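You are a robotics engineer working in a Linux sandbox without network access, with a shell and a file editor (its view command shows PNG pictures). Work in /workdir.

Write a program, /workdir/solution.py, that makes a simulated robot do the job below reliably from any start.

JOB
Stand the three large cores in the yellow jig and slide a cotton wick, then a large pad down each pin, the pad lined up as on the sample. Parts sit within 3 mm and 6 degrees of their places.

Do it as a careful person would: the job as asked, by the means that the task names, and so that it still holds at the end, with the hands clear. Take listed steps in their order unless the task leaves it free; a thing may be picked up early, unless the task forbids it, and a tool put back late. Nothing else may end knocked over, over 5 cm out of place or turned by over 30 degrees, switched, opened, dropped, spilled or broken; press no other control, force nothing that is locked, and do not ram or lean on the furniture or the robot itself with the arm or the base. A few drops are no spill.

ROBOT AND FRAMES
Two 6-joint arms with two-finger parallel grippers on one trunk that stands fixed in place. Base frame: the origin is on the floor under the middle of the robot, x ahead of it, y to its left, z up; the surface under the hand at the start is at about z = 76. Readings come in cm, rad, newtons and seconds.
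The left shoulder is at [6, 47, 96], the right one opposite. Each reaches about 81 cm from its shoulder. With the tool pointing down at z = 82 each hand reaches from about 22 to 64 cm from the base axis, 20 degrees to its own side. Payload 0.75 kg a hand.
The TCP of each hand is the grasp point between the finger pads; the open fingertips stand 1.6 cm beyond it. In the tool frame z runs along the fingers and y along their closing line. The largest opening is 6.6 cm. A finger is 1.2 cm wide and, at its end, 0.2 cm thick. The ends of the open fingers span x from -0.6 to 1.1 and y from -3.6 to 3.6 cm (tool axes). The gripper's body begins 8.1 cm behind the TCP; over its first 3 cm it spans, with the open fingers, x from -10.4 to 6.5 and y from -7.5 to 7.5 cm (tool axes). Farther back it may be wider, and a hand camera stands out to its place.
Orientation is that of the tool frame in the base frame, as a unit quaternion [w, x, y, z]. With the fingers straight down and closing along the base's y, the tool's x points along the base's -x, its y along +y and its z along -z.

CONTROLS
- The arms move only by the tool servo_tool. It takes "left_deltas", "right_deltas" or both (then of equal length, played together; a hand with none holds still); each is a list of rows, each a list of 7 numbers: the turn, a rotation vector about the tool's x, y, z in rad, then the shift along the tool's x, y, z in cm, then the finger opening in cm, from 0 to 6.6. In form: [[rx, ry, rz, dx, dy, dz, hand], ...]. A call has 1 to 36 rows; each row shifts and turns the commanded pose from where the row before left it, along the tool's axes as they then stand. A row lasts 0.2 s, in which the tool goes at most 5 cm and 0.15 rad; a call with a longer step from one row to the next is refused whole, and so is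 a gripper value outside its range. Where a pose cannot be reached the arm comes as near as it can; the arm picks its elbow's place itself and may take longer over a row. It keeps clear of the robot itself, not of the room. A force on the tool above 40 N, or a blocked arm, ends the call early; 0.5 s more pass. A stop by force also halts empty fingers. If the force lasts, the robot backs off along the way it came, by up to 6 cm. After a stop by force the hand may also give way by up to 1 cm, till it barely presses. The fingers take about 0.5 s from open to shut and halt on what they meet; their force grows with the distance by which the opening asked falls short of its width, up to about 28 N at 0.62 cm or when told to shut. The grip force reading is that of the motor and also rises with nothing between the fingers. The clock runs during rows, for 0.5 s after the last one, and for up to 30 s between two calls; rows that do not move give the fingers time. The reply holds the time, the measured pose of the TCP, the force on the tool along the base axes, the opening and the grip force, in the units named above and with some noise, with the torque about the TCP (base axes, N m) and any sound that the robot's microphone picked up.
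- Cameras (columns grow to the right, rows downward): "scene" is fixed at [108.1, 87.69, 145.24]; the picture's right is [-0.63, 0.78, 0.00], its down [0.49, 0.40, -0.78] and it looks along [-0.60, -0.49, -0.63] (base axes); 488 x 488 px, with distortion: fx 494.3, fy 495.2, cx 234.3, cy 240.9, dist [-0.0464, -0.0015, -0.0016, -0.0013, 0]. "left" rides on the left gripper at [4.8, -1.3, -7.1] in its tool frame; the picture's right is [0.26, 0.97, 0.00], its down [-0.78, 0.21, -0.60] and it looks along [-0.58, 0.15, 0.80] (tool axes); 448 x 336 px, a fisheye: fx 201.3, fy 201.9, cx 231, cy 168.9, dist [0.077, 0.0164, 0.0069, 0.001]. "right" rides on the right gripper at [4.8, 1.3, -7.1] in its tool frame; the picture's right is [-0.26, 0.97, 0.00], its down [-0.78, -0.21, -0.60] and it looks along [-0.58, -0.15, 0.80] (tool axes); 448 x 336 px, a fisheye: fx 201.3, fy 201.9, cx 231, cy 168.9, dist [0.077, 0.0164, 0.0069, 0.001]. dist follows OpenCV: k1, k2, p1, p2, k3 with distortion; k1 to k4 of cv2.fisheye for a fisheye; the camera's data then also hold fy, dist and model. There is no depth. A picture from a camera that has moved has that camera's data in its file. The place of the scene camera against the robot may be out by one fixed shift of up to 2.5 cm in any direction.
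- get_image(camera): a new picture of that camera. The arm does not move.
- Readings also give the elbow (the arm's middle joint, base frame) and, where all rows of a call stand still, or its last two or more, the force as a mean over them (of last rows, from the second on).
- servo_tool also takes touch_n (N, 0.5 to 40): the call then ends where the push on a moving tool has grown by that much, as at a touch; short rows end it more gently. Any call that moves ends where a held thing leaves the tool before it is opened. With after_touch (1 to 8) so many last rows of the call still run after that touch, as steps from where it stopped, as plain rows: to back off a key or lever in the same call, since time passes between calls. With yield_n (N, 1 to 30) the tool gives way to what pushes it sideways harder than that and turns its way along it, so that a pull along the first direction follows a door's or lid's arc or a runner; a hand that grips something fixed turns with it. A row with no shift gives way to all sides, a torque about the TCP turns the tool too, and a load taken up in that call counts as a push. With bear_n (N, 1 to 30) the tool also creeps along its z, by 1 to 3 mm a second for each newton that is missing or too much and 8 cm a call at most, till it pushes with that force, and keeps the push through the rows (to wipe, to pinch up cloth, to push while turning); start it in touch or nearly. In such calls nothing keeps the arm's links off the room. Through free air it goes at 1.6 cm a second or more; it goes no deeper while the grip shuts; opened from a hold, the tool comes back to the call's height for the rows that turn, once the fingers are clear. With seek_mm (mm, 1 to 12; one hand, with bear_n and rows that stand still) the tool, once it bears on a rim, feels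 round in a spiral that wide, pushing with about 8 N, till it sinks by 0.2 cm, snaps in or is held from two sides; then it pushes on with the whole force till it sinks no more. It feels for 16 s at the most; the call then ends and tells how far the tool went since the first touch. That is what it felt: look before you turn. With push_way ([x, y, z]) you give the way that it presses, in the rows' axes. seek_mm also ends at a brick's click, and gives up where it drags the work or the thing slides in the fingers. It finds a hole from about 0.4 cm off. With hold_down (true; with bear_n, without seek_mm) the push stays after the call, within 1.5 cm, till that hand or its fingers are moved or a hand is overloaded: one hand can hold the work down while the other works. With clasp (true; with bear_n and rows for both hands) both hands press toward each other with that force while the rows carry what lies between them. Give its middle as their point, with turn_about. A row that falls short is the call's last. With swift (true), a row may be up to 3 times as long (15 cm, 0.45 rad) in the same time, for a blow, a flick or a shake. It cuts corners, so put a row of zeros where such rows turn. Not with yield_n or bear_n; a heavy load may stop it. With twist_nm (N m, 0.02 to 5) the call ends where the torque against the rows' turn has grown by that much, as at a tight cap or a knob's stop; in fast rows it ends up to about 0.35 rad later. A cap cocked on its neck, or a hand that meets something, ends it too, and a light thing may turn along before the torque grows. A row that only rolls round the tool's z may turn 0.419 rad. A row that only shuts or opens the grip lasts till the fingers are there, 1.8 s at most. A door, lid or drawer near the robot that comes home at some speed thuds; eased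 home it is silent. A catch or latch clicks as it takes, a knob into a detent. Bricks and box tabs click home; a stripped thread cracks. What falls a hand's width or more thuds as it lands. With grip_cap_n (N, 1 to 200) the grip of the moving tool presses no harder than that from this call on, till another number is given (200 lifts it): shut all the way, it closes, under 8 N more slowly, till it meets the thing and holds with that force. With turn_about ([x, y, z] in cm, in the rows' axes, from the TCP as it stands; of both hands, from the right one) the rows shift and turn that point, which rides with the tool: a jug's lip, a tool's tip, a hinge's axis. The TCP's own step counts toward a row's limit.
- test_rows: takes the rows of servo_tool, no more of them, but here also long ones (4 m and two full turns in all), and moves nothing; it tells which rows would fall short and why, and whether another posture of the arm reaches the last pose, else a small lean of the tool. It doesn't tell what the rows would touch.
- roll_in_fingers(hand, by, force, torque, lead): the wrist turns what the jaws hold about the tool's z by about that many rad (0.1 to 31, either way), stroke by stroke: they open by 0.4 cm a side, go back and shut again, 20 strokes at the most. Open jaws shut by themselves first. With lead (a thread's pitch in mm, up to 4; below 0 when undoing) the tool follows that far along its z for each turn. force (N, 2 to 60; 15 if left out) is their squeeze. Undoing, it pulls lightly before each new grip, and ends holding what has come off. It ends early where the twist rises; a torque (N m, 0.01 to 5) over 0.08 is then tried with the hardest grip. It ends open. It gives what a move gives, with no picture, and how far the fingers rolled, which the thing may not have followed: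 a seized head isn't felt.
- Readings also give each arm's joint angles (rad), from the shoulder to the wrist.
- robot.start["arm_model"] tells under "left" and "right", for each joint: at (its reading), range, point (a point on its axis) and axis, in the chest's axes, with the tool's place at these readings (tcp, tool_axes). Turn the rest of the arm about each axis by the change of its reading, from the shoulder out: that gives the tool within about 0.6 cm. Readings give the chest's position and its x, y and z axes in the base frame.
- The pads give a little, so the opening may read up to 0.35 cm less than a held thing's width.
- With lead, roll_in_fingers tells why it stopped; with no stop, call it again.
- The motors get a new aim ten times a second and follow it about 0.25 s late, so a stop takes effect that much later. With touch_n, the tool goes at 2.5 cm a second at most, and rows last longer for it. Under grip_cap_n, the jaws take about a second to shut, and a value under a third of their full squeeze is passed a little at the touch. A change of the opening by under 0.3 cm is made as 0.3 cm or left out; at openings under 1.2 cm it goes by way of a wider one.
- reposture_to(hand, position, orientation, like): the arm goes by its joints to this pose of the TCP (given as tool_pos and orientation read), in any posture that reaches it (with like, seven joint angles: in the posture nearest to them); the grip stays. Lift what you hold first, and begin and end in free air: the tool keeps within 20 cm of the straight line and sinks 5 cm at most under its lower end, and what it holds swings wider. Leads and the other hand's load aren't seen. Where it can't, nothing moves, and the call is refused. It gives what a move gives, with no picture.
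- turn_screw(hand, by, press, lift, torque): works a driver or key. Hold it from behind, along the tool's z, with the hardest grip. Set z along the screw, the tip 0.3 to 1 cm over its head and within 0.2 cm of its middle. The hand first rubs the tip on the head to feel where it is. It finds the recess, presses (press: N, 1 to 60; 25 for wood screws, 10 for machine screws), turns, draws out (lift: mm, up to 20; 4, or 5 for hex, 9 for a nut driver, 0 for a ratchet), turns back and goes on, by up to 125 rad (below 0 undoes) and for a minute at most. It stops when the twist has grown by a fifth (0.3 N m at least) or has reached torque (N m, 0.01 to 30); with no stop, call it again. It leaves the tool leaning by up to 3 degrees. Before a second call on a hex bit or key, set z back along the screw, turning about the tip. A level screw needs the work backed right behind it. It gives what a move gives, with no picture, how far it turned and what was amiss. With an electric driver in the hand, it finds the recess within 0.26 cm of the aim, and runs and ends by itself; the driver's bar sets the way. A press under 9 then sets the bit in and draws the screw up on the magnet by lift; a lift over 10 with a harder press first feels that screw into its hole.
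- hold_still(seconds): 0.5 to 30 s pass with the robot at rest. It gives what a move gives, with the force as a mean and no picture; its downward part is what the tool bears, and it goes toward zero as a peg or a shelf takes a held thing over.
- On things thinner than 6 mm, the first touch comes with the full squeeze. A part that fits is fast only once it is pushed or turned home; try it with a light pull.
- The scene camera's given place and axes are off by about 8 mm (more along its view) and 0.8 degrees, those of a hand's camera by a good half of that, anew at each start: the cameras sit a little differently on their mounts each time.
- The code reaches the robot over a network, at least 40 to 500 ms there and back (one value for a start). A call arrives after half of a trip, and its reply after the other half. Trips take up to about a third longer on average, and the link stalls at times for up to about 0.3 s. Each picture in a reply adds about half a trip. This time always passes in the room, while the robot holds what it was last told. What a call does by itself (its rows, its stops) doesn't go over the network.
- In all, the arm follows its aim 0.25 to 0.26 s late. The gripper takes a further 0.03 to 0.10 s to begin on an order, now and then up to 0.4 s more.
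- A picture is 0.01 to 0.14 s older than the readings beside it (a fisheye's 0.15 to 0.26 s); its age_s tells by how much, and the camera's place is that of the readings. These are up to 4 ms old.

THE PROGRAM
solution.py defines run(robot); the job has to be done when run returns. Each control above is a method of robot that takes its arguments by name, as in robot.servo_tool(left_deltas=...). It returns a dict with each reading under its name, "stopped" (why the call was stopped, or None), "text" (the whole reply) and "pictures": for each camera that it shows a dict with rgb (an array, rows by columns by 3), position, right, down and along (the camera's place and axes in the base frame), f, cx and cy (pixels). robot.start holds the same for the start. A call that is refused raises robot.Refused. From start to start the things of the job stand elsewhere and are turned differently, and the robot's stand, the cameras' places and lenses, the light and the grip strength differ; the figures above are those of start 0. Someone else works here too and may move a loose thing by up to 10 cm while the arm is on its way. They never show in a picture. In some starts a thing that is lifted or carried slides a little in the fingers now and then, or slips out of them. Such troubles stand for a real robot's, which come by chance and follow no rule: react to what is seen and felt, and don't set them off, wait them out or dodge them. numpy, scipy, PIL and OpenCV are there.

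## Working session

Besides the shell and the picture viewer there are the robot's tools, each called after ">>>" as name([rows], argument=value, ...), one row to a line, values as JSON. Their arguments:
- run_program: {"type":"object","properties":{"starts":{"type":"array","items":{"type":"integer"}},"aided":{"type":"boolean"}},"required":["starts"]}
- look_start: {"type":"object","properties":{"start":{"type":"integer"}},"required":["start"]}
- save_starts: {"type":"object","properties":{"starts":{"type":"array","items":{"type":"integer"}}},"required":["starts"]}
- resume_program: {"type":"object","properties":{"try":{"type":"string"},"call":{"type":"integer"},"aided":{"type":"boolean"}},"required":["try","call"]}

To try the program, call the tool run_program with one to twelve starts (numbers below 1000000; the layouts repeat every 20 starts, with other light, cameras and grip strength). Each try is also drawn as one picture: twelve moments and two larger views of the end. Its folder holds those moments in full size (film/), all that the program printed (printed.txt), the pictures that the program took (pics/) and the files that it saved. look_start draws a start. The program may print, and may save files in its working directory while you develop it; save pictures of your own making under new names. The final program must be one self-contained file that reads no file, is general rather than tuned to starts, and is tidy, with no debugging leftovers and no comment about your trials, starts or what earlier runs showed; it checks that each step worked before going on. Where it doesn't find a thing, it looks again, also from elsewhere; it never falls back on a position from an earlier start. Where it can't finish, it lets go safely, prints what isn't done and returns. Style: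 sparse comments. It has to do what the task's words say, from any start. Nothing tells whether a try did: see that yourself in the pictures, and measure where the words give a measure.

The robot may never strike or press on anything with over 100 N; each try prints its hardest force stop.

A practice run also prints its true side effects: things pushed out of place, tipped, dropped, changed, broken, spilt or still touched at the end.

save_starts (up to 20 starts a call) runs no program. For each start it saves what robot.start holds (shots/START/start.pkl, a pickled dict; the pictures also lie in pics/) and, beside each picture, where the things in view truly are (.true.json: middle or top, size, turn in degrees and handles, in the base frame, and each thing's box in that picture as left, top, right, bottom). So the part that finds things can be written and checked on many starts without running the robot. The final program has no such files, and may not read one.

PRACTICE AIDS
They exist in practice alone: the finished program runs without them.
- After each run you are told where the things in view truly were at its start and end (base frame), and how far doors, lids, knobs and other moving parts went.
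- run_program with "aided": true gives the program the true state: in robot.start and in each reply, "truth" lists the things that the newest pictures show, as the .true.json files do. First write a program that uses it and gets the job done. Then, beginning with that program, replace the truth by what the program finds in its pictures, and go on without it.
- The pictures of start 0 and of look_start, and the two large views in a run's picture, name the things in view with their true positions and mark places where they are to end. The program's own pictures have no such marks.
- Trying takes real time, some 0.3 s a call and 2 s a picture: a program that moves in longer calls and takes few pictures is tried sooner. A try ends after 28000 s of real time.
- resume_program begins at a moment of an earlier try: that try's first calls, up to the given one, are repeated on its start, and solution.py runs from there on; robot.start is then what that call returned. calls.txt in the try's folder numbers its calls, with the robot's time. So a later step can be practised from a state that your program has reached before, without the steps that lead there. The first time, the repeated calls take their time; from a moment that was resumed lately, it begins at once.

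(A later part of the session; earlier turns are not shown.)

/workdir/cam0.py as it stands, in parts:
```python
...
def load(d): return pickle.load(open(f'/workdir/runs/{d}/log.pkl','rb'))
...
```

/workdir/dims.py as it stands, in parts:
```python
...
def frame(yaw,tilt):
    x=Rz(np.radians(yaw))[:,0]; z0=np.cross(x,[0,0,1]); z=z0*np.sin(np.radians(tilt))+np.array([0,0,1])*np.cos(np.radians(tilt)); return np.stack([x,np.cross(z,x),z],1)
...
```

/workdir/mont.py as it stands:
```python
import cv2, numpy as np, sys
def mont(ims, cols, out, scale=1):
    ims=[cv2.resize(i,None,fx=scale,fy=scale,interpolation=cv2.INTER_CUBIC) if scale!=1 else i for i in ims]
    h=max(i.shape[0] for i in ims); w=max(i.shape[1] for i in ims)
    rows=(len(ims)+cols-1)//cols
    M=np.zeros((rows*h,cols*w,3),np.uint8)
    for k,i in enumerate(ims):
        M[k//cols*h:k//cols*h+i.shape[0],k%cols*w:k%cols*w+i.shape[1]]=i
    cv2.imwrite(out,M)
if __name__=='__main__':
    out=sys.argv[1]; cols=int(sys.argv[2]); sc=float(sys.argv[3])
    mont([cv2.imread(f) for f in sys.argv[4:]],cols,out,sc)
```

View /workdir/v/a.png

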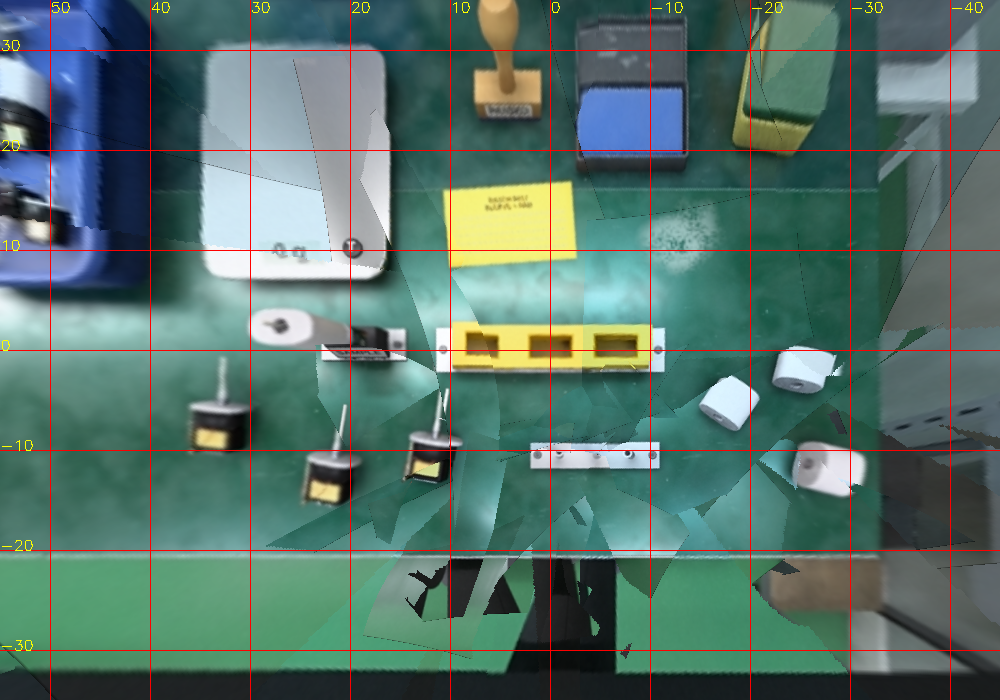

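```bash
mkdir -p /workdir/src && cd /workdir/src && cat > a_geom.py <<'E'
"""Stands the three large cores in the yellow jig, then slides a wick and a pad down each pin.

Poses are 4x4 matrices in cm, in the jig's frame: its origin is on the table under the middle
of the jig, its y runs along the row of pockets. Each arm is calibrated against the jig with its
own camera, and every part is located by fitting its outline to the pictures.
"""
import copy
import itertools

import cv2
import numpy as np
from numpy.linalg import inv, norm
from scipy.spatial.transform import Rotation

X, Y, Z = np.eye(3)
DEG = np.pi / 180


class Trouble(Exception):
    """A step did not work."""


# ---------------------------------------------------------------- poses

def rot(v):
    v = np.asarray(v, float)
    a = norm(v, axis=-1)[..., None, None] / np.pi
    k = np.cross(np.eye(3), v[..., None, :])
    return np.eye(3) + np.sinc(a) * k + 0.5 * np.sinc(a / 2) ** 2 * k @ k


def pose(p=(0, 0, 0), R=np.eye(3)):
    p, R = np.asarray(p, float), np.asarray(R, float)
    T = np.zeros(np.broadcast_shapes(p.shape[:-1], R.shape[:-2]) + (4, 4))
    T[..., :3, :3], T[..., :3, 3], T[..., 3, 3] = R, p, 1
    return T


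def turn(axis, angle):
    return pose(R=rot(np.multiply.outer(angle, axis)))


def step(x):
    """The pose for a shift and a rotation vector."""
    x = np.asarray(x, float)
    return pose(x[..., :3], rot(x[..., 3:]))


def unstep(T):
    w = Rotation.from_matrix(T[..., :3, :3].reshape(-1, 3, 3)).as_rotvec()
    return np.concatenate([T[..., :3, 3], w.reshape(T.shape[:-2] + (3,))], -1)


def apply(T, points):
    return np.asarray(points) @ T[..., :3, :3].swapaxes(-1, -2) + T[..., None, :3, 3]


def between(A, B, t):
    return A @ step(np.multiply.outer(t, unstep(inv(A) @ B)))


def unit(v):
    return v / (norm(v, axis=-1, keepdims=True) + 1e-12)


def grid(*axes):
    return np.stack(np.meshgrid(*axes, indexing="ij"), -1).reshape(-1, len(axes)).astype(float)


def spread(*sigmas):
    return np.diag(np.square(np.hstack(sigmas)))


def linearise(f, x):
    r = f(x + 1e-5 * np.eye(len(x) + 1, len(x), -1))
    return r[0], (r[1:] - r[0]).T / 1e-5


# ---------------------------------------------------------------- arm geometry

UPPER, FORE, TOOL, BEND = 30.594, 30.0, 20.0, 0.1974
Q_LOW = np.array([-3.0, -1.75, 0.42, -2.4, 0.22, -3.0])
Q_HIGH = np.array([3.0, 1.17, 2.9, 2.4, 2.1, 3.0])


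def forward(side, q):
    """The tool's pose in the base frame; side is 1 for the right arm and -1 for the left."""
    q = np.moveaxis(q, -1, 0)
    return (pose((6, -47 * side, 96)) @ turn(Z, side * q[0]) @ turn(Y, q[1] + BEND)
            @ pose(UPPER * Z) @ turn(Y, q[2] - BEND) @ pose(FORE * Z) @ turn(Z, side * q[3])
            @ turn(Y, q[4]) @ turn(Z, side * q[5]) @ pose(TOOL * Z))


def backward(side, T):
    x, y, z = np.moveaxis(T[..., :3, 3] - TOOL * T[..., :3, 2] - (6, -47 * side, 96), -1, 0)
    heading, out = np.arctan2(y, x), np.hypot(x, y)
    elbow = np.arccos(np.clip((out**2 + z**2 - UPPER**2 - FORE**2) / (2 * UPPER * FORE), -1, 1))
    lean = np.arctan2(out, z) - np.arctan2(FORE * np.sin(elbow), UPPER + FORE * np.cos(elbow))
    M = turn(Y, -lean - elbow) @ turn(Z, -heading) @ T
    return np.stack([side * heading, lean - BEND, elbow + BEND,
                     side * np.arctan2(M[..., 1, 2], M[..., 0, 2]),
                     np.arccos(np.clip(M[..., 2, 2], -1, 1)),
                     side * np.arctan2(M[..., 2, 1], -M[..., 2, 0])], -1)


def leeway(q):
    """How far, in rad, a posture is from the nearest joint limit or stretched pose."""
    return np.minimum(q - Q_LOW, Q_HIGH - q).min(-1)


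def gripper_spheres(side, opening):
    """Rows of x, y, z, radius that cover a hand, in its tool frame."""
    rows = []
    for depth, s, across in grid([0, 0.6, 1.3, 2.1, 3, 4, 5.2, 6.5, 8], (-1, 1), (0, 0.5, 1)):
        x = (1 - across) * max(-0.2 - 0.36 * depth, -2.6) + across * (0.85 + 0.2 * depth)
        for y in (0.1 + 0.1 * depth, 0.25 + 0.43 * depth):
            rows.append([x, s * (opening / 2 + y), 1.5 - depth, 0.1 + 0.04 * depth])
    return np.vstack([rows,
                      grid((-2.3, 0, 2.3), np.linspace(-7.2, 7.2, 9), (-8.4, -11), [0.8]),
                      grid(np.linspace(-10.1, -4, 5), (-1.9, 0, 1.9), (-8.4, -10.4, -12.5), [0.8]),
                      grid((4.2, 6.1), (1.3 * side - 0.9, 1.3 * side + 0.9), (-7.2, -9), [0.8]),
                      grid([0], [0], (-13, -16.5, -20), [4.6])])


def box(centre, half, T=np.eye(4)):
    return inv(T @ pose(centre)), np.array(half, float)


def clearance(T, spheres, boxes):
    """The smallest gap between the boxes and the spheres carried by each pose in T."""
    points, gap = apply(T, spheres[:, :3]), np.inf
    for into, half in boxes:
        d = np.abs(apply(into, points)) - half
        d = norm(np.maximum(d, 0), axis=-1) + np.minimum(d.max(-1), 0)
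        gap = np.minimum(gap, (d - spheres[:, 3]).min(-1))
    return gap

E
cat > b_vision.py <<'E'

# ---------------------------------------------------------------- pictures and outline fitting

LIGHT, YELLOW, WHITE = range(3)


class View:
    """A fisheye picture and the pose it was taken from."""

    def __init__(self, picture, T):
        self.T, self.k = T, picture["dist"]
        self.f = np.array([picture["f"], picture["fy"]])
        self.c = np.array([picture["cx"], picture["cy"]])
        self.rgb = picture["rgb"].astype(np.float32)
        r, g, b = np.moveaxis(self.rgb, -1, 0)
        self.planes = np.dstack([0.45 * (r + g) + 0.1 * b, 0.7 * (r - b), np.minimum(r, b)])
        soft = cv2.GaussianBlur(self.planes, (0, 0), 1.2)
        slope = np.stack([np.gradient(soft, axis=1), np.gradient(soft, axis=0)], -1)
        self.slope = slope / (norm(slope, axis=-1, keepdims=True) + 5)
        v, u = np.indices(r.shape)
        self.free = np.pad(np.hypot(u - self.c[0], v - self.c[1])[3:-3, 3:-3] < 232, 3)

    def at(self, T):
        other = copy.copy(self)
        other.T = T
        return other

    def project(self, points):
        C = apply(inv(self.T), points)
        r = np.hypot(C[..., 0], C[..., 1]) + 1e-12
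        t = np.minimum(np.arctan2(r, C[..., 2]), 1.5)
        bent = t * (1 + t * t * np.polyval(self.k[::-1], t * t))
        return C[..., :2] * (bent / r)[..., None] * self.f + self.c

    def pixel(self, uv):
        rows, columns = self.free.shape
        index = np.clip(np.rint(uv).astype(int), 0, (columns - 1, rows - 1))
        return index[..., 1], index[..., 0]

    def sees(self, points):
        return self.free[self.pixel(self.project(points))]

    def hide(self, points, margin=2):
        """Leaves out what lies behind the hull of these points."""
        mask = np.zeros(self.free.shape, np.uint8)
        hull = cv2.convexHull(np.rint(self.project(points)).astype(np.int32))
        cv2.fillConvexPoly(mask, hull, 1)
        cv2.polylines(mask, [hull], True, 1, 2 * margin)
        self.free = self.free & (mask == 0)

    def sample(self, image, uv):
        uv = uv.astype(np.float32)
        return cv2.remap(image, uv[..., 0], uv[..., 1], cv2.INTER_LINEAR)

    def normals(self, edges, T):
        """Where the edge points fall, and the picture's direction towards their brighter side."""
        uv, along, bright = (self.project(apply(T, edges[:, :3] + 0.01 * d))
                             for d in (0, edges[:, 3:6], edges[:, 6:9]))
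        n = unit((along - uv)[:, ::-1] * (-1, 1))
        return uv, n * np.sign((n * (bright - uv)).sum(1))[:, None]

    def match(self, edges, poses):
        """How well the outline agrees with the picture at each of some similar poses."""
        n = self.normals(edges, poses[0])[1]
        v, u = self.pixel(self.project(apply(poses, edges[:, :3])))
        agree = (self.slope[v, u, edges[:, 9].astype(int)] * n).sum(-1)
        return np.where(self.free[v, u], agree, 0.1).mean(-1)

    def snap(self, edges, T, reach):
        """The nearest picture edge to each outline point: place, normal and weight."""
        uv, n = self.normals(edges, T)
        s, i = np.arange(-reach - 1.5, reach + 1.6, 0.5), np.arange(len(edges))
        line = uv[:, None] + s[:, None] * n[:, None]
        beside = n[:, None, ::-1] * (-1, 1)
        level = sum(self.sample(self.planes, line + d * beside) for d in (-1, 0, 1)) / 3
        level = level[i, :, edges[:, 9].astype(int)]
        s, rise = s[2:-2], (level[:, 4:] - level[:, :-4]) / 2
        peak = (rise[:, 1:-1] >= rise[:, :-2]) & (rise[:, 1:-1] >= rise[:, 2:])
        merit = peak * np.sqrt(np.maximum(rise[:, 1:-1], 0)) * np.exp(-0.5 * (s[1:-1] / reach) ** 2)
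        k = merit.argmax(1) + 1
        a, b, c = rise[i, k - 1], rise[i, k], rise[i, k + 1]
        found = uv + n * (s[k] + np.clip((c - a) / (8 * b - 4 * a - 4 * c + 1e-6), -0.5, 0.5))[:, None]
        good = (b > 3.5) & peak[i, k - 1] & self.free[self.pixel(found)]
        return found, n, good * np.minimum(b / 12, 1)


class Fit:
    """The pose near T, within the covariance, at which outlines best fit their views."""

    def __init__(self, pairs, T, covariance, reaches=(5, 4, 3, 2, 2), start=None):
        prior = inv(covariance)
        x = np.zeros(6) if start is None else unstep(inv(T) @ start)
        for reach in reaches:
            self.T, rows = T @ step(x), []
            for view, outline in pairs:
                edges = outline((inv(self.T) @ view.T)[:3, 3])
                edges = edges[view.sees(apply(self.T, edges[:, :3]))]
                if len(edges):
                    found, n, weight = view.snap(edges, self.T, reach)
                    r, J = linearise(lambda d: ((view.project(apply(self.T @ step(d), edges[:, :3]))
                                                 - found) * n).sum(-1), np.zeros(6))
                    rows.append(np.column_stack([J, r, weight]))
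            rows = np.vstack(rows + [np.zeros((1, 8))])
            J, r, weight, d = rows[:, :6], rows[:, 6], rows[:, 7], np.zeros(6)
            for _ in range(8):
                w = weight / np.sqrt(1 + ((r + J @ d) * 4 / reach) ** 2)
                A = J * w[:, None]
                d = -np.linalg.solve(A.T @ A + prior, A.T @ (r * w) + prior @ x)
            x, miss = unstep(inv(T) @ self.T @ step(d)), r + J @ d
        self.T, self.rows = T @ step(x), np.column_stack([A, miss * w])
        self.covariance = inv(A.T @ A + prior)
        self.count = len(rows) - 1
        self.support = np.sum((weight > 0) & (np.abs(miss) < 0.9)) / max(self.count, 20)


def search(pairs, T, covariance):
    """Like Fit, for a pose that may be many pixels off."""
    random, root = np.random.default_rng(0), np.linalg.cholesky(covariance)
    outlines = [(view, outline((inv(T) @ view.T)[:3, 3])) for view, outline in pairs]
    kept = np.zeros((1, 6))
    for width, count, keep in ((1.2, 2500, 30), (0.3, 900, 12), (0.12, 600, 4)):
        tried = np.vstack([kept, kept[random.integers(len(kept), size=count)]
                           + width * random.standard_normal((count, 6))])
        poses = T @ step(tried @ root.T)
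        merit = sum(view.match(edges[::len(edges) // 90 + 1], poses) for view, edges in outlines)
        kept = tried[np.argsort(0.002 * (tried**2).sum(1) - merit / len(pairs))[:keep]]
    fits = [Fit(pairs, T, covariance, start=T @ step(root @ x)) for x in kept]
    return max(fits, key=lambda fit: fit.support)


# ---------------------------------------------------------------- outlines
# An outline is a table of points, each with its tangent, its brighter side and a colour plane,
# for an eye at a given place in the thing's own frame.

def line(a, b, bright, plane, count, trim=0.15):
    a, b = np.array(a, float), np.array(b, float)
    points = a + np.linspace(trim, norm(b - a) - trim, count)[:, None] * unit(b - a)
    return np.hstack([points, np.tile(np.r_[unit(b - a), bright, plane], (count, 1))])


POCKETS = (-6.6, 0.0, 6.6)
RACK = np.array([-10.51, -4.5, 0.0])
SAMPLE = np.array([0.5, 18.7, 0.0])


def station_outline(eye):
    hx, hy, top, foot = 1.9, 9.79, 2.953, 0.43
    rack, edges = RACK + 0.593 * Z, []
    for s in (-1, 1):
        flank, end = s * eye[0] > hx + 0.3, s * eye[1] > hy + 0.3
        edges += [line((s * hx, -hy, top), (s * hx, hy, top), -s * X, LIGHT if flank else YELLOW, 36),
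                  line((-hx, s * hy, top), (hx, s * hy, top), -s * Y, LIGHT if end else YELLOW, 12),
                  line(rack + (s * 1.288, -6.4, 0), rack + (s * 1.288, 6.4, 0), -s * X, WHITE, 22),
                  line(rack + (-1.288, s * 6.4, 0), rack + (1.288, s * 6.4, 0), -s * Y, WHITE, 8)]
        for t in (-1, 1):
            if end != (t * eye[0] > hx + 0.3):
                edges.append(line((t * hx, s * hy, foot), (t * hx, s * hy, top),
                                  -t * X if end else -s * Y, YELLOW, 7))
        if end:
            edges.append(line((-hx, s * hy, foot), (hx, s * hy, foot), Z, YELLOW, 10))
        if s * eye[1] > 0:
            edges.append(line((-2.2, s * 11.39, 0.33), (2.2, s * 11.39, 0.33), -s * Y, WHITE, 10))
        for y in POCKETS:
            if s * eye[0] > 0.6 * eye[2]:
                edges.append(line((s * 1.068, y - 2, top), (s * 1.068, y + 2, top), s * X, LIGHT, 7))
            if s * (eye[1] - y) > 0.6 * eye[2]:
                edges.append(line((-1, y + s * 2.014, top), (1, y + s * 2.014, top), s * Y, LIGHT, 5))
        if eye[0] < -6:
            z = 1.643 + s * 0.629
            edges += [line((-hx, s * 3.535, 1), (-hx, s * 3.535, 2.3), s * Y, YELLOW, 4),
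                      line((-hx, -3.5, z), (-hx, 3.5, z), s * Z, YELLOW, 10)]
    return np.vstack(edges)


def finger_outline(opening):
    def outline(eye):
        edges = []
        for s in (-1, 1):
            far, near = np.array([[-0.175, s * opening / 2, 1.474], [0.807, s * opening / 2, 1.474]])
            outer = near + s * 0.187 * Y
            edges += [line(far, far + 4.5 * np.array([-0.363, s * 0.101, -1]), -X, LIGHT, 20, 0.25),
                      line(outer, outer + 3 * np.array([0.203, s * 0.434, -1]), X, LIGHT, 14, 0.25)]
            if opening / 2 > s * eye[1] + 0.4:
                edges.append(line(far, near, Z, LIGHT, 5, 0.25))
        return np.vstack(edges)
    return outline


def finger_hull(s, opening):
    depth = np.linspace(0, 7.5, 8)[:, None]
    points = np.vstack([(-0.175, 0, 1.474) + depth * (-0.363, 0.101, -1),
                        (0.807, 0, 1.474) + depth * (0.203, 0.101, -1),
                        (0.807, 0.187, 1.474) + depth * (0.203, 0.434, -1)])
    return (points + opening / 2 * Y) * (1, s, 1)


def plan_view(view, image, height, centre, half, cell):
    """The image laid flat at a height: rows run along x and columns along y."""
    xs, ys = (np.arange(c - h, c + h, cell) for c, h in zip(centre, half))
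    points = grid(xs, ys, [height]).reshape(len(xs), len(ys), 3)
    uv = view.project(points)
    return view.sample(image, uv), view.free[view.pixel(uv)], points


def spot_jig(view):
    """The rough pose of the one yellow bar of the jig's size in a picture, or None."""
    r, g, b = np.moveaxis(view.rgb, -1, 0)
    yellow = ((np.minimum(r, g) > 1.45 * b + 12) & (np.abs(r - g) < 0.25 * r)).astype(np.float32)
    flat, _, points = plan_view(view, yellow, 2.2, (0, 0), (30, 40), 0.25)
    best = (0.4, None)
    for yaw in np.arange(-24, 25, 4) * DEG:
        cells = np.abs(apply(turn(Z, -yaw), grid(*[np.arange(-56, 57) / 4] * 2, [0])))
        inside = (cells[:, 0] < 2) & (cells[:, 1] < 9.8)
        around = (cells[:, 0] < 5.5) & (cells[:, 1] < 13) & ~((cells[:, 0] < 3) & (cells[:, 1] < 11))
        kernel = inside / inside.sum() - 1.5 * around / around.sum()
        merit = cv2.filter2D(flat, -1, kernel.reshape(113, 113).astype(np.float32))
        at = np.unravel_index(merit.argmax(), merit.shape)
        if merit[at] > best[0]:
            best = (merit[at], pose(points[at] * (1, 1, 0)) @ turn(Z, yaw))
    return best[1]

E
cat > c_hand.py <<'E'

# ---------------------------------------------------------------- hands

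WIDE = 6.6
MOUNTS = {-1: step((4.8, -1.27, -7.1, -0.5435, -0.419, 1.2635)),
          1: step((4.8, 1.27, -7.1, -0.448, -0.583, 1.76))}
# Joint offsets, then where the base stands, then how the fingers sit on the wrist.
ARM_PRIOR = spread([0.035] * 6, [3] * 3, 0.012, 0.012, 0.05, [0.15] * 3, [0.006] * 3)
VIEW_NOISE = spread([0.04] * 3, [0.0018] * 3)
FIXTURES = [box((0, 0, -50), (200, 200, 50)), box((0, 0, 1.5), (1.9, 9.8, 1.5)),
            box((0, 0, 0), (2.2, 11.4, 0.6)), box(RACK, (1.3, 6.4, 0.8)), box(RACK, (0.2, 3.8, 2.4)),
            box(SAMPLE, (1.7, 2.4, 10.2)), box(SAMPLE, (1.7, 4.4, 0.6))]
CLUTTER = [box((18, 25.5, 0), (11.5, 10, 2.2)), box((25, 60, 0), (20, 21, 5)),
           box((36, 0, 0), (18, 40, 9))]


class Hand:
    """One arm with its gripper and camera: calibration, and moves that allow for joint friction."""

    def __init__(self, robot, name):
        self.robot, self.name, self.side = robot, name, 1 if name == "right" else -1
        self.mount, self.base = MOUNTS[self.side], pose((-48, 0, -76))
        self.x, self.covariance, self.sightings = np.zeros(18), ARM_PRIOR, []
        # How far each joint's aim has to lead it to move it up (first row) or down.
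        self.lead = np.array([[3, 6, 10, 6, 5, 8], [-3, -26, -10, -6, -5, -8]]) / 1000
        self.opening = WIDE
        self.read(robot.start)
        self.aim = forward(self.side, self.q)

    def read(self, reply):
        """Takes in a reply; the tool's position refines the coarse joint readings."""
        name = self.name
        coarse = np.delete(np.array(reply[name + "_joint angles"], float), 2)
        miss, J = linearise(lambda q: forward(self.side, q)[:, :3, 3] - reply[name + "_tool_pos"], coarse)
        self.q = coarse - J.T @ np.linalg.solve(J @ J.T + 100 * np.eye(3), miss)
        self.width = reply[name + "_gripper_width"]
        self.force = np.array(reply[name + "_force"], float)

    def tool_at(self, q, x=None):
        x = self.x if x is None else x
        return step(x[..., 6:12]) @ self.base @ forward(self.side, q + x[..., :6]) @ step(x[..., 12:])

    @property
    def tool(self):
        return self.tool_at(self.q)

    def joints(self, T):
        x = self.x
        return backward(self.side, inv(step(x[6:12]) @ self.base) @ T @ inv(step(x[12:]))) - x[:6]

    def platform(self):
        return box((0, 0, 80), (18, 60, 12), self.base)

    def send(self, aims, **limits):
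        """Runs the aim through these poses, a row each; False if the robot stopped early."""
        rows = []
        for aim in aims:
            d = unstep(inv(self.aim) @ aim)
            parts = int(max(norm(d[:3]) / 4.8, norm(d[3:]) / 0.145)) + 1
            path = between(self.aim, aim, np.linspace(0, 1, parts + 1))
            rows += [[*np.roll(row, 3).tolist(), self.opening] for row in unstep(inv(path[:-1]) @ path[1:])]
            self.aim = aim
        for first in range(0, len(rows), 36):
            reply = self.robot.servo_tool(**{self.name + "_deltas": rows[first:first + 36]}, **limits)
            self.read(reply)
            if reply["stopped"]:
                self.aim = forward(self.side, self.q)
                return False
        return True

    def follow(self, path, learn=True):
        """Leads the joints through a list of postures, then slackens them so that they stay."""
        slack, aims = self.lead.mean(0), []
        lead, way, before = slack, np.zeros(6), self.q
        for q in path:
            moves = np.abs(q - before) > (3e-4, 3e-4, 4e-4, 8e-4, 8e-4, 12e-4)
            way = np.where(moves, np.sign(q - before), way)
            before = np.where(moves, q, before)
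            lead = np.where(way > 0, self.lead[0], np.where(way < 0, self.lead[1], slack))
            aims.append(q + lead)
        if not self.send(forward(self.side, np.array(aims + [aims[-1]] * 2 + [path[-1] + slack]))):
            raise Trouble(f"the {self.name} arm was stopped on its way")
        if learn:
            short = np.clip(path[-1] - self.q, -0.006, 0.006)
            self.lead += 0.8 * short * np.array([way > 0, way < 0])

    def sweep(self, *postures):
        """Goes through postures in joint space, easing in and out."""
        knots = np.array([self.q, *postures])
        dense = np.vstack([np.linspace(a, b, 20, endpoint=False) for a, b in zip(knots, knots[1:])]
                          + [knots[-1]])
        T = forward(self.side, dense)
        d = unstep(inv(T[:-1]) @ T[1:])
        time = np.r_[0, np.cumsum(np.max([norm(d[:, :3], axis=1) / 3.6, norm(d[:, 3:], axis=1) / 0.12,
                                          np.abs(np.diff(dense, axis=0)).max(1) / 0.13], 0) + 1e-6)]
        count = int(time[-1]) + 4
        speed = np.minimum(1, np.minimum(np.arange(count) + 1, count - np.arange(count) - 0.5) / 3)
        at = np.cumsum(speed) / speed.sum() * time[-1]
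        self.follow(np.column_stack([np.interp(at, time, joint) for joint in dense.T]), learn=False)

    def glide(self, T, pace=0.6, learn=True):
        """Goes straight to a pose, at about this many cm a row."""
        d = unstep(inv(self.tool) @ T)
        count = int(max(norm(d[:3]) / pace, norm(d[3:]) / 0.06)) + 1
        path = self.joints(between(self.tool, T, np.arange(1, count + 1) / count))
        if leeway(path).min() < -0.1 or np.abs(np.diff(np.vstack([self.q, path]), axis=0)).max() > 0.4:
            raise Trouble(f"the {self.name} arm cannot go straight there")
        self.follow(path, learn)

    def settle(self, T, within=0.04):
        for _ in range(6):
            d = unstep(inv(self.tool) @ T)
            if norm(d[:3]) < within and norm(d[3:]) < 0.3 * within:
                break
            self.glide(T)

    def grip(self, opening, **limits):
        self.opening = opening
        self.send([self.aim] * 3, **limits)

    def picture(self):
        picture = self.robot.get_image(camera=self.name)["pictures"][self.name]
        view = View(picture, self.tool @ self.mount)
        view.q, view.width, view.whole = self.q, self.width, view.free
        self.mask_fingers(view)
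        return view

    def mask_fingers(self, view):
        view.T, view.free = self.tool_at(view.q) @ self.mount, view.whole
        for s in (-1, 1):
            view.hide(apply(self.tool_at(view.q), finger_hull(s, view.width)))

    def find_fingers(self, views):
        """Works out how the camera sits from where it sees the fingers at several openings."""
        pairs = [(view.at(MOUNTS[self.side]), finger_outline(view.width)) for view in views]
        for (view, _), original in zip(pairs, views):
            view.free = original.whole
        fit = search(pairs, np.eye(4), spread([0.4] * 3, [0.008] * 3))
        self.mount = inv(fit.T) @ MOUNTS[self.side]
        return fit

    def calibrate(self, view, rough=False):
        """Improves the arm's model from where the jig and the rack show in a picture."""
        view.T = self.tool_at(view.q) @ self.mount
        J = linearise(lambda x: unstep(view.T @ inv(self.tool_at(view.q, x) @ self.mount)), self.x)[1]
        doubt = J @ self.covariance @ J.T + VIEW_NOISE
        pairs = [(view, station_outline)]
        fit = search(pairs, np.eye(4), doubt) if rough else Fit(pairs, np.eye(4), doubt, (3, 2, 2))
        if fit.count < 50 or fit.support < 0.55:
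            return None
        rows = np.linalg.qr(fit.rows, mode="r")[:6]
        rows = inv(np.linalg.cholesky(0.5 * np.eye(6) + rows[:, :6] @ VIEW_NOISE @ rows[:, :6].T)) @ rows
        self.sightings.append((view.q, inv(fit.T) @ view.T, rows))
        q, seen, rows = (np.array(column) for column in zip(*self.sightings))

        def misses(x):
            d = unstep(seen @ inv(self.tool_at(q, x[:, None]) @ self.mount))
            return (np.einsum("nij,knj->kni", rows[..., :6], d) + rows[..., 6]).reshape(len(x), -1)

        for _ in range(4):
            r, J = linearise(misses, self.x)
            w = np.repeat(1 / (1 + (r.reshape(-1, 6) ** 2).sum(1) / 40), 6)
            self.covariance = inv(J.T @ (J * w[:, None]) + inv(ARM_PRIOR))
            self.x = self.x - self.covariance @ (J.T @ (w * r) + inv(ARM_PRIOR) @ self.x)
        view.T = self.tool_at(view.q) @ self.mount
        return fit

E
cd /workdir && cat > dev.py <<'E'
import pickle,glob,time,sys,os
for f in sorted(glob.glob('/workdir/src/[a-y]_*.py')): exec(compile(open(f).read(),f,'exec'))
from mont import mont
np.set_printoptions(precision=3,suppress=True,linewidth=170)
def draw(view,items,sc=2,crop=None):
    im=cv2.resize(np.ascontiguousarray(view.rgb[...,::-1]).astype(np.uint8),None,fx=sc,fy=sc,interpolation=cv2.INTER_CUBIC)
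    m=cv2.resize(view.free.astype(np.uint8),None,fx=sc,fy=sc,interpolation=cv2.INTER_NEAREST)
    cv2.drawContours(im,cv2.findContours(m,cv2.RETR_LIST,cv2.CHAIN_APPROX_NONE)[0],-1,(120,60,0),1)
    allp=[]
    for outline,T in items:
        E=outline((inv(T)@view.T)[:3,3]); f,n,w=view.snap(E,T,2); uv=view.project(apply(T,E[:,:3])); allp.append(uv)
        for p,ok in zip(uv,(w>0)&(np.abs(((f-uv)*n).sum(1))<.9)):
            if np.abs(p).max()<2000: cv2.circle(im,tuple(int(v) for v in np.round(((p+.5)*sc-.5)*8)),8,(0,0,255) if ok else (255,0,255),-1,cv2.LINE_AA,3)
    if crop:
        c=((allp[0].max(0)+allp[0].min(0))/2*sc).astype(int); im=cv2.getRectSubPix(im,(crop,crop),(float(c[0]),float(c[1])))
    return im
E
cat > t.py <<'E'
exec(open('dev.py').read())
class Fake:
    def get_image(s,camera): return s.e['reply']
for run in('004_start3','004_start6'):
  L=pickle.load(open(f'runs/{run}/log.pkl','rb'))
  for h in('left','right'):
    D=[e for e in L if e['cam']==h and e['tag']=='view']
    rb=Fake(); rb.start=D[0]['read']; H=Hand(rb,h); views=[]
    for e in D: rb.e=e; H.read(e['read']); views.append(H.picture())
    t=time.time(); f=H.find_fingers(views[:4]); print(run,h,'fing',unstep(f.T),f.support,np.sqrt(np.diag(f.covariance)),time.time()-t)
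    for v in views: H.mask_fingers(v)
    for v in views:
        J=spot_jig(v)
        if J is not None: break
    print('jig',unstep(J)); H.base=inv(J)@H.base
    out=[];ims=[]
    for k,v in enumerate(views):
        t=time.time(); T0=H.tool_at(v.q); f=H.calibrate(v,rough=k<8)
        out.append('x' if f is None else '%.2f/%.2f'%(f.support,norm((inv(f.T)@T0-T0)[:3,3])))
        if k in(0,1,10): ims.append(draw(v,[(station_outline,np.eye(4))],1))
    print(' '.join(out)); print(H.x[:6]*1e3,H.x[6:12],H.x[12:])
mont(ims,3,'v/a.png')
E
export OMP_NUM_THREADS=1; time python3 t.py
```

```text
004_start3 left fing [ 0.447 -0.572 -0.274  0.003  0.002  0.008] 0.9391025641025641 [0.006 0.007 0.015 0.003 0.004 0.002] 0.8465888500213623
jig [ 0.25 -2.25  0.    0.    0.   -0.07]
0.96/0.38 0.96/0.69 0.94/0.03 0.96/0.05 0.96/0.01 0.99/0.04 0.98/0.05 0.89/0.10 0.96/0.01 0.96/0.01 1.00/0.01 0.98/0.01 0.99/0.03 0.92/0.02 0.99/0.02 0.96/0.01 0.98/0.03 0.94/0.06 0.91/0.03 1.00/0.03 1.00/0.08 1.00/0.04 0.97/0.02 0.97/0.01
[ 19.795   8.271   0.734  -1.193 -36.394  22.865] [ 0.132  0.609  0.395 -0.001 -0.002 -0.049] [ 0.016  0.022  0.126  0.003 -0.001 -0.001]
004_start3 right fing [ 0.203 -0.133  0.532 -0.003  0.006  0.002] 0.9391025641025641 [0.007 0.007 0.018 0.003 0.004 0.002] 0.9763686656951904
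jig [ 0.25 -2.    0.    0.    0.    0.  ]
1.00/0.22 0.98/0.15 1.00/0.05 0.96/0.05 0.97/0.03 0.89/0.03 0.99/0.04 1.00/0.02 1.00/0.02 1.00/0.04 0.99/0.03 1.00/0.03 0.98/0.04 1.00/0.02 0.99/0.01 0.99/0.02 0.87/0.05 0.92/0.02 0.97/0.02 1.00/0.02 1.00/0.03 1.00/0.04 1.00/0.02 0.98/0.03
[ 0.315 -5.372 -4.868  6.036  8.628 -9.093] [-0.244 -0.122 -0.421 -0.002  0.01  -0.001] [ 0.03   0.029  0.117 -0.    -0.    -0.   ]
004_start6 left fing [-0.455 -0.192  0.146  0.003 -0.001  0.003] 0.9519230769230769 [0.007 0.007 0.017 0.003 0.004 0.003] 0.8170719146728516
jig [-4.75 -1.    0.    0.    0.   -0.07]
0.99/0.96 1.00/0.14 1.00/0.15 0.96/0.09 0.98/0.01 1.00/0.05 1.00/0.04 0.96/0.05 1.00/0.04 0.99/0.02 1.00/0.02 0.99/0.02 0.98/0.02 0.99/0.03 0.96/0.03 1.00/0.02 0.97/0.01 0.98/0.07 0.99/0.04 1.00/0.03 0.98/0.04 1.00/0.04 1.00/0.02 1.00/0.05
[ 17.976   2.817   1.027 -11.891 -29.545  23.731] [-0.014  1.446  0.066 -0.001  0.004 -0.052] [ 0.012  0.035  0.082  0.004 -0.    -0.001]
004_start6 right fing [-0.114  0.193 -0.043 -0.004  0.003 -0.006] 0.9358974358974359 [0.007 0.007 0.016 0.003 0.004 0.003] 0.9276843070983887
jig [-4.25 -0.5   0.    0.    0.   -0.07]
0.99/1.42 0.99/0.37 1.00/0.07 0.98/0.04 1.00/0.10 1.00/0.02 0.99/0.04 0.96/0.02 0.92/0.02 0.99/0.01 1.00/0.03 0.93/0.01 1.00/0.05 1.00/0.03 1.00/0.02 0.96/0.04 1.00/0.02 1.00/0.06 0.99/0.02 0.99/0.02 0.94/0.03 0.99/0.01 0.98/0.02 1.00/0.06
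[-14.76   -2.089   9.787 -11.078  19.721 -14.52 ] [ 0.097  2.192  0.069 -0.003  0.002 -0.051] [ 0.013  0.029  0.169  0.002  0.    -0.   ]
real	0m26.195s
user	0m24.511s
sys	0m1.403s
```

View /workdir/v/a.png

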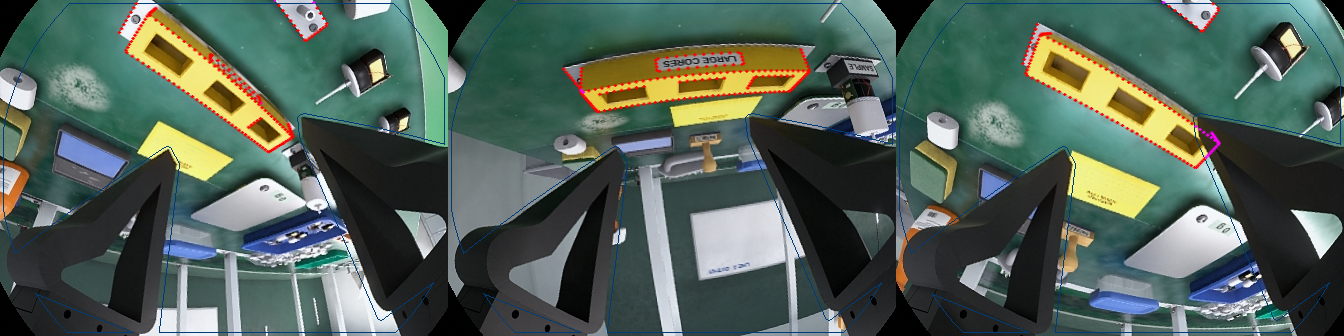

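```bash
cd /workdir && sed -i 's/1\.474/1.6/g' src/b_vision.py && sed -i 's/-0\.175/-0.155/g; s/0\.807/0.827/g; s/np.linspace(0, 7.5, 8)/np.linspace(0, 9.1, 8)/' src/b_vision.py && sed -i 's/1.5 - depth/1.55 - depth/' src/a_geom.py && sed -i 's/0.012, 0.012, 0.05, \[0.15\]/0.012, 0.012, 0.07, [0.1]/; s/box((0, 0, 80), (18, 60, 12), self.base)/box((0, 0, 80), (18, 60, 12), step(self.x[6:12]) @ self.base)/' src/c_hand.py && cat >> dev.py <<'E'
def truth_pose(t,O):
    x=rot([0,0,t['yaw']*DEG])[:,0]; z=np.cross(x,Z)*np.sin(t['tilt']*DEG)+Z*np.cos(t['tilt']*DEG)
    return pose(np.array(t['centre'])-O,np.stack([x,np.cross(z,x),z],1))
class Fake:
    def get_image(s,camera): return s.e['reply']
def zoom(view,P,half,size=330,gamma=.75):
    a=unit(P-view.T[:3,3]); r=unit(np.cross(a,Z+1e-3)); d=np.cross(a,r); s=np.linspace(-half,half,size)
    uv=view.project(P+s[None,:,None]*r+s[:,None,None]*d).astype(np.float32)
    im=np.clip(cv2.remap(view.rgb,uv[...,0],uv[...,1],cv2.INTER_CUBIC),0,255)[...,::-1]
    im=np.ascontiguousarray((255*(im/255)**gamma).astype(np.uint8))
    def to(Q):
        v=Q-view.T[:3,3]; v=v/(v@a)[...,None]*norm(P-view.T[:3,3]); return (np.stack([v@r,v@d],-1)+half)/(2*half)*(size-1)
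    return im,to
def zdraw(view,outline,T,half,size=330):
    im,to=zoom(view,T[:3,3],half,size); E=outline((inv(T)@view.T)[:3,3]); f,n,w=view.snap(E,T,2); P=apply(T,E[:,:3]); uv=view.project(P)
    for p,ok,s in zip(to(P),(w>0)&(np.abs(((f-uv)*n).sum(1))<.9),view.sees(P)):
        cv2.circle(im,tuple(int(v) for v in np.round(p*8)),10,(255,100,0) if not s else (0,0,255) if ok else (255,0,255),-1,cv2.LINE_AA,3)
    return im
E
cat > t.py <<'E'
exec(open('dev.py').read())
VS=[]
for run,O in(('004_start3',[48.5,-2,76]),('004_start6',[43.5,-2,76])):
  L=pickle.load(open(f'runs/{run}/log.pkl','rb')); th={}
  for e in L:
    for t in e['reply']['truth']: th[(t['name'],tuple(t['centre']))]=(t['name'],truth_pose(t,np.array(O)))
  for h in('left','right'):
    D=[e for e in L if e['cam']==h and e['tag']=='view']
    rb=Fake(); rb.start=D[0]['read']; H=Hand(rb,h); views=[]
    for e in D: rb.e=e; H.read(e['read']); views.append(H.picture())
    f=H.find_fingers(views[:4])
    for v in views: H.mask_fingers(v)
    H.base=inv(spot_jig(views[0]))@H.base
    for k,v in enumerate(views): H.calibrate(v,rough=k<4)
    print(H.x[12:])
    for v,e in zip(views,D):
        H.mask_fingers(v); VS.append((run,e['reply']['pictures'][h],v.T,v.free,list(th.values())))
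pickle.dump(VS,open('vs.pkl','wb'))
E
export OMP_NUM_THREADS=1; python3 t.py; cat >> dev.py <<'E'
def load_vs():
    out=[]
    for run,p,T,free,th in pickle.load(open('/workdir/vs.pkl','rb')):
        v=View(p,T); v.free=free; v.run=run; v.th=th; out.append(v)
    return out
E
cat > t.py <<'E'
exec(open('dev.py').read())
VS=load_vs(); ims=[]
for name,half,n in(('large core',5.2,8),('large pad',3.2,4),('cotton wick',2,4)):
    c=[(norm(v.T[:3,3]-T[:3,3]),v,T) for v in VS for nm,T in v.th if nm==name and v.sees(apply(T,grid((-.5,.5),(-.3,.3),(-.8,.8))*half)).all()]
    c.sort(key=lambda k:k[0])
    for d,v,T in c[:2*n:2]: ims.append(zoom(v,T[:3,3],half)[0]); print(name,(inv(T)@v.T)[:3,3])
mont(ims,4,'v/a.png')
E
python3 t.py
```

```text
Traceback (most recent call last):
  File "/workdir/t.py", line 6, in <module>
    for t in e['reply']['truth']: th[(t['name'],tuple(t['centre']))]=(t['name'],truth_pose(t,np.array(O)))
                                                                                ~~~~~~~~~~^^^^^^^^^^^^^^^
  File "<string>", line 18, in truth_pose
KeyError: 'yaw'
Traceback (most recent call last):
  File "/workdir/t.py", line 2, in <module>
    VS=load_vs(); ims=[]
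  File "<string>", line 37, in load_vs
FileNotFoundError: [Errno 2] No such file or directory: '/workdir/vs.pkl'
```

View /workdir/v/a.png

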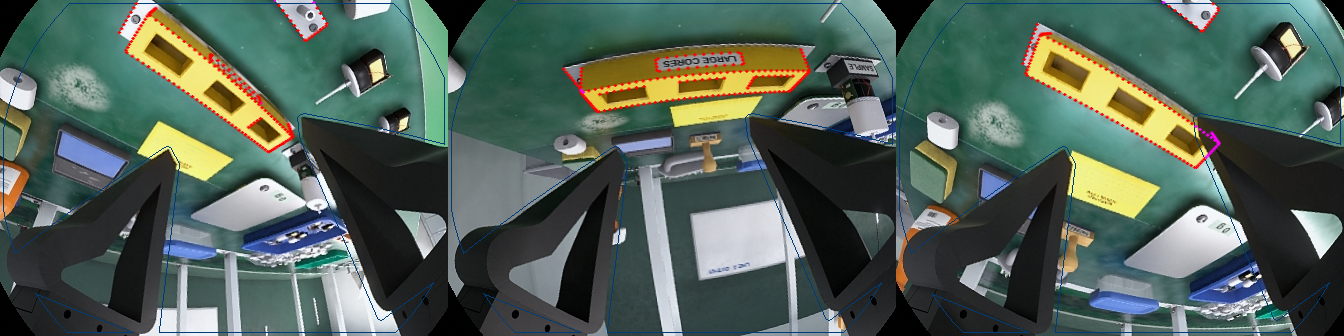

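```bash
cd /workdir && cp t.py t2.py && sed -i "s/x=rot(\[0,0,t\['yaw'\]\*DEG\])\[:,0\]; z=np.cross(x,Z)\*np.sin(t\['tilt'\]\*DEG)+Z\*np.cos(t\['tilt'\]\*DEG)/x=rot([0,0,t.get('yaw',0)*DEG])[:,0]; z=np.cross(x,Z)*np.sin(t.get('tilt',0)*DEG)+Z*np.cos(t.get('tilt',0)*DEG)/" dev.py && cat > t.py <<'E'
exec(open('dev.py').read())
VS=[]
for run,O in(('004_start3',[48.5,-2,76]),('004_start6',[43.5,-2,76])):
  L=pickle.load(open(f'runs/{run}/log.pkl','rb')); th={}
  for e in L:
    for t in e['reply']['truth']:
        if 'centre' in t: th[(t['name'],tuple(t['centre']))]=(t['name'],truth_pose(t,np.array(O)))
        if 'yaw' not in t and t['name'] not in th: print(t); th[t['name']]=('',np.eye(4))
  for h in('left','right'):
    D=[e for e in L if e['cam']==h and e['tag']=='view']
    rb=Fake(); rb.start=D[0]['read']; H=Hand(rb,h); views=[]
    for e in D: rb.e=e; H.read(e['read']); views.append(H.picture())
    f=H.find_fingers(views[:4])
    for v in views: H.mask_fingers(v)
    H.base=inv(spot_jig(views[0]))@H.base
    for k,v in enumerate(views): H.calibrate(v,rough=k<4)
    print(H.x[12:])
    for v,e in zip(views,D):
        H.mask_fingers(v); VS.append((run,e['reply']['pictures'][h],v.T,v.free,list(th.values())))
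pickle.dump(VS,open('vs.pkl','wb'))
E
export OMP_NUM_THREADS=1; python3 t.py; python3 t2.py
```

```text
{'name': 'bench scale tare button', 'centre': [57.4, 16.5, 77.9], 'handles': [[57.4, 16.5, 78.1]], 'moves': 'slides', 'axis': [0.0, 0.0, -1.0], 'now': -0.0, 'shut_open': [0.0, 0.2]}
{'name': 'sponge', 'centre': [73.0, -24.0, 77.6], 'corners': [[77.9, -21.8, 77.7], [69.1, -20.3, 76.3], [68.1, -26.2, 77.7], [76.9, -27.7, 78.9]], 'top_z': 79.2}
[-0.003  0.021  0.013  0.003 -0.001 -0.001]
[ 0.012  0.027  0.007 -0.    -0.001 -0.   ]
{'name': 'bench scale tare button', 'centre': [52.4, 16.5, 77.9], 'handles': [[52.4, 16.5, 78.1]], 'moves': 'slides', 'axis': [0.0, 0.0, -1.0], 'now': -0.0, 'shut_open': [0.0, 0.2]}
{'name': 'sponge', 'centre': [68.0, -24.0, 77.6], 'corners': [[72.9, -21.8, 77.7], [64.1, -20.3, 76.3], [63.1, -26.2, 77.7], [71.9, -27.7, 78.9]], 'top_z': 79.2}
[-0.007  0.035 -0.025  0.004 -0.    -0.001]
[-0.006  0.029  0.051  0.002  0.    -0.   ]
large core [-16.937   9.185  -6.896]
large core [-18.652  12.513  -6.27 ]
large core [-12.529  20.034  -0.101]
large core [-18.343  13.635  -6.66 ]
large core [-23.153   8.656   4.392]
large core [-12.216  21.896   6.436]
large core [-10.122  22.87    8.877]
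large core [-20.915  17.865  -2.563]
large pad [ 1.985 20.573 -9.066]
large pad [ 3.442 21.65   9.367]
large pad [-16.778  12.438  14.299]
large pad [ 9.372 17.46  16.681]
cotton wick [-3.681 -6.61   8.597]
cotton wick [ 3.448 -8.395  8.049]
cotton wick [-7.281 -6.61   8.597]
cotton wick [-4.308 -5.649 12.238]
```

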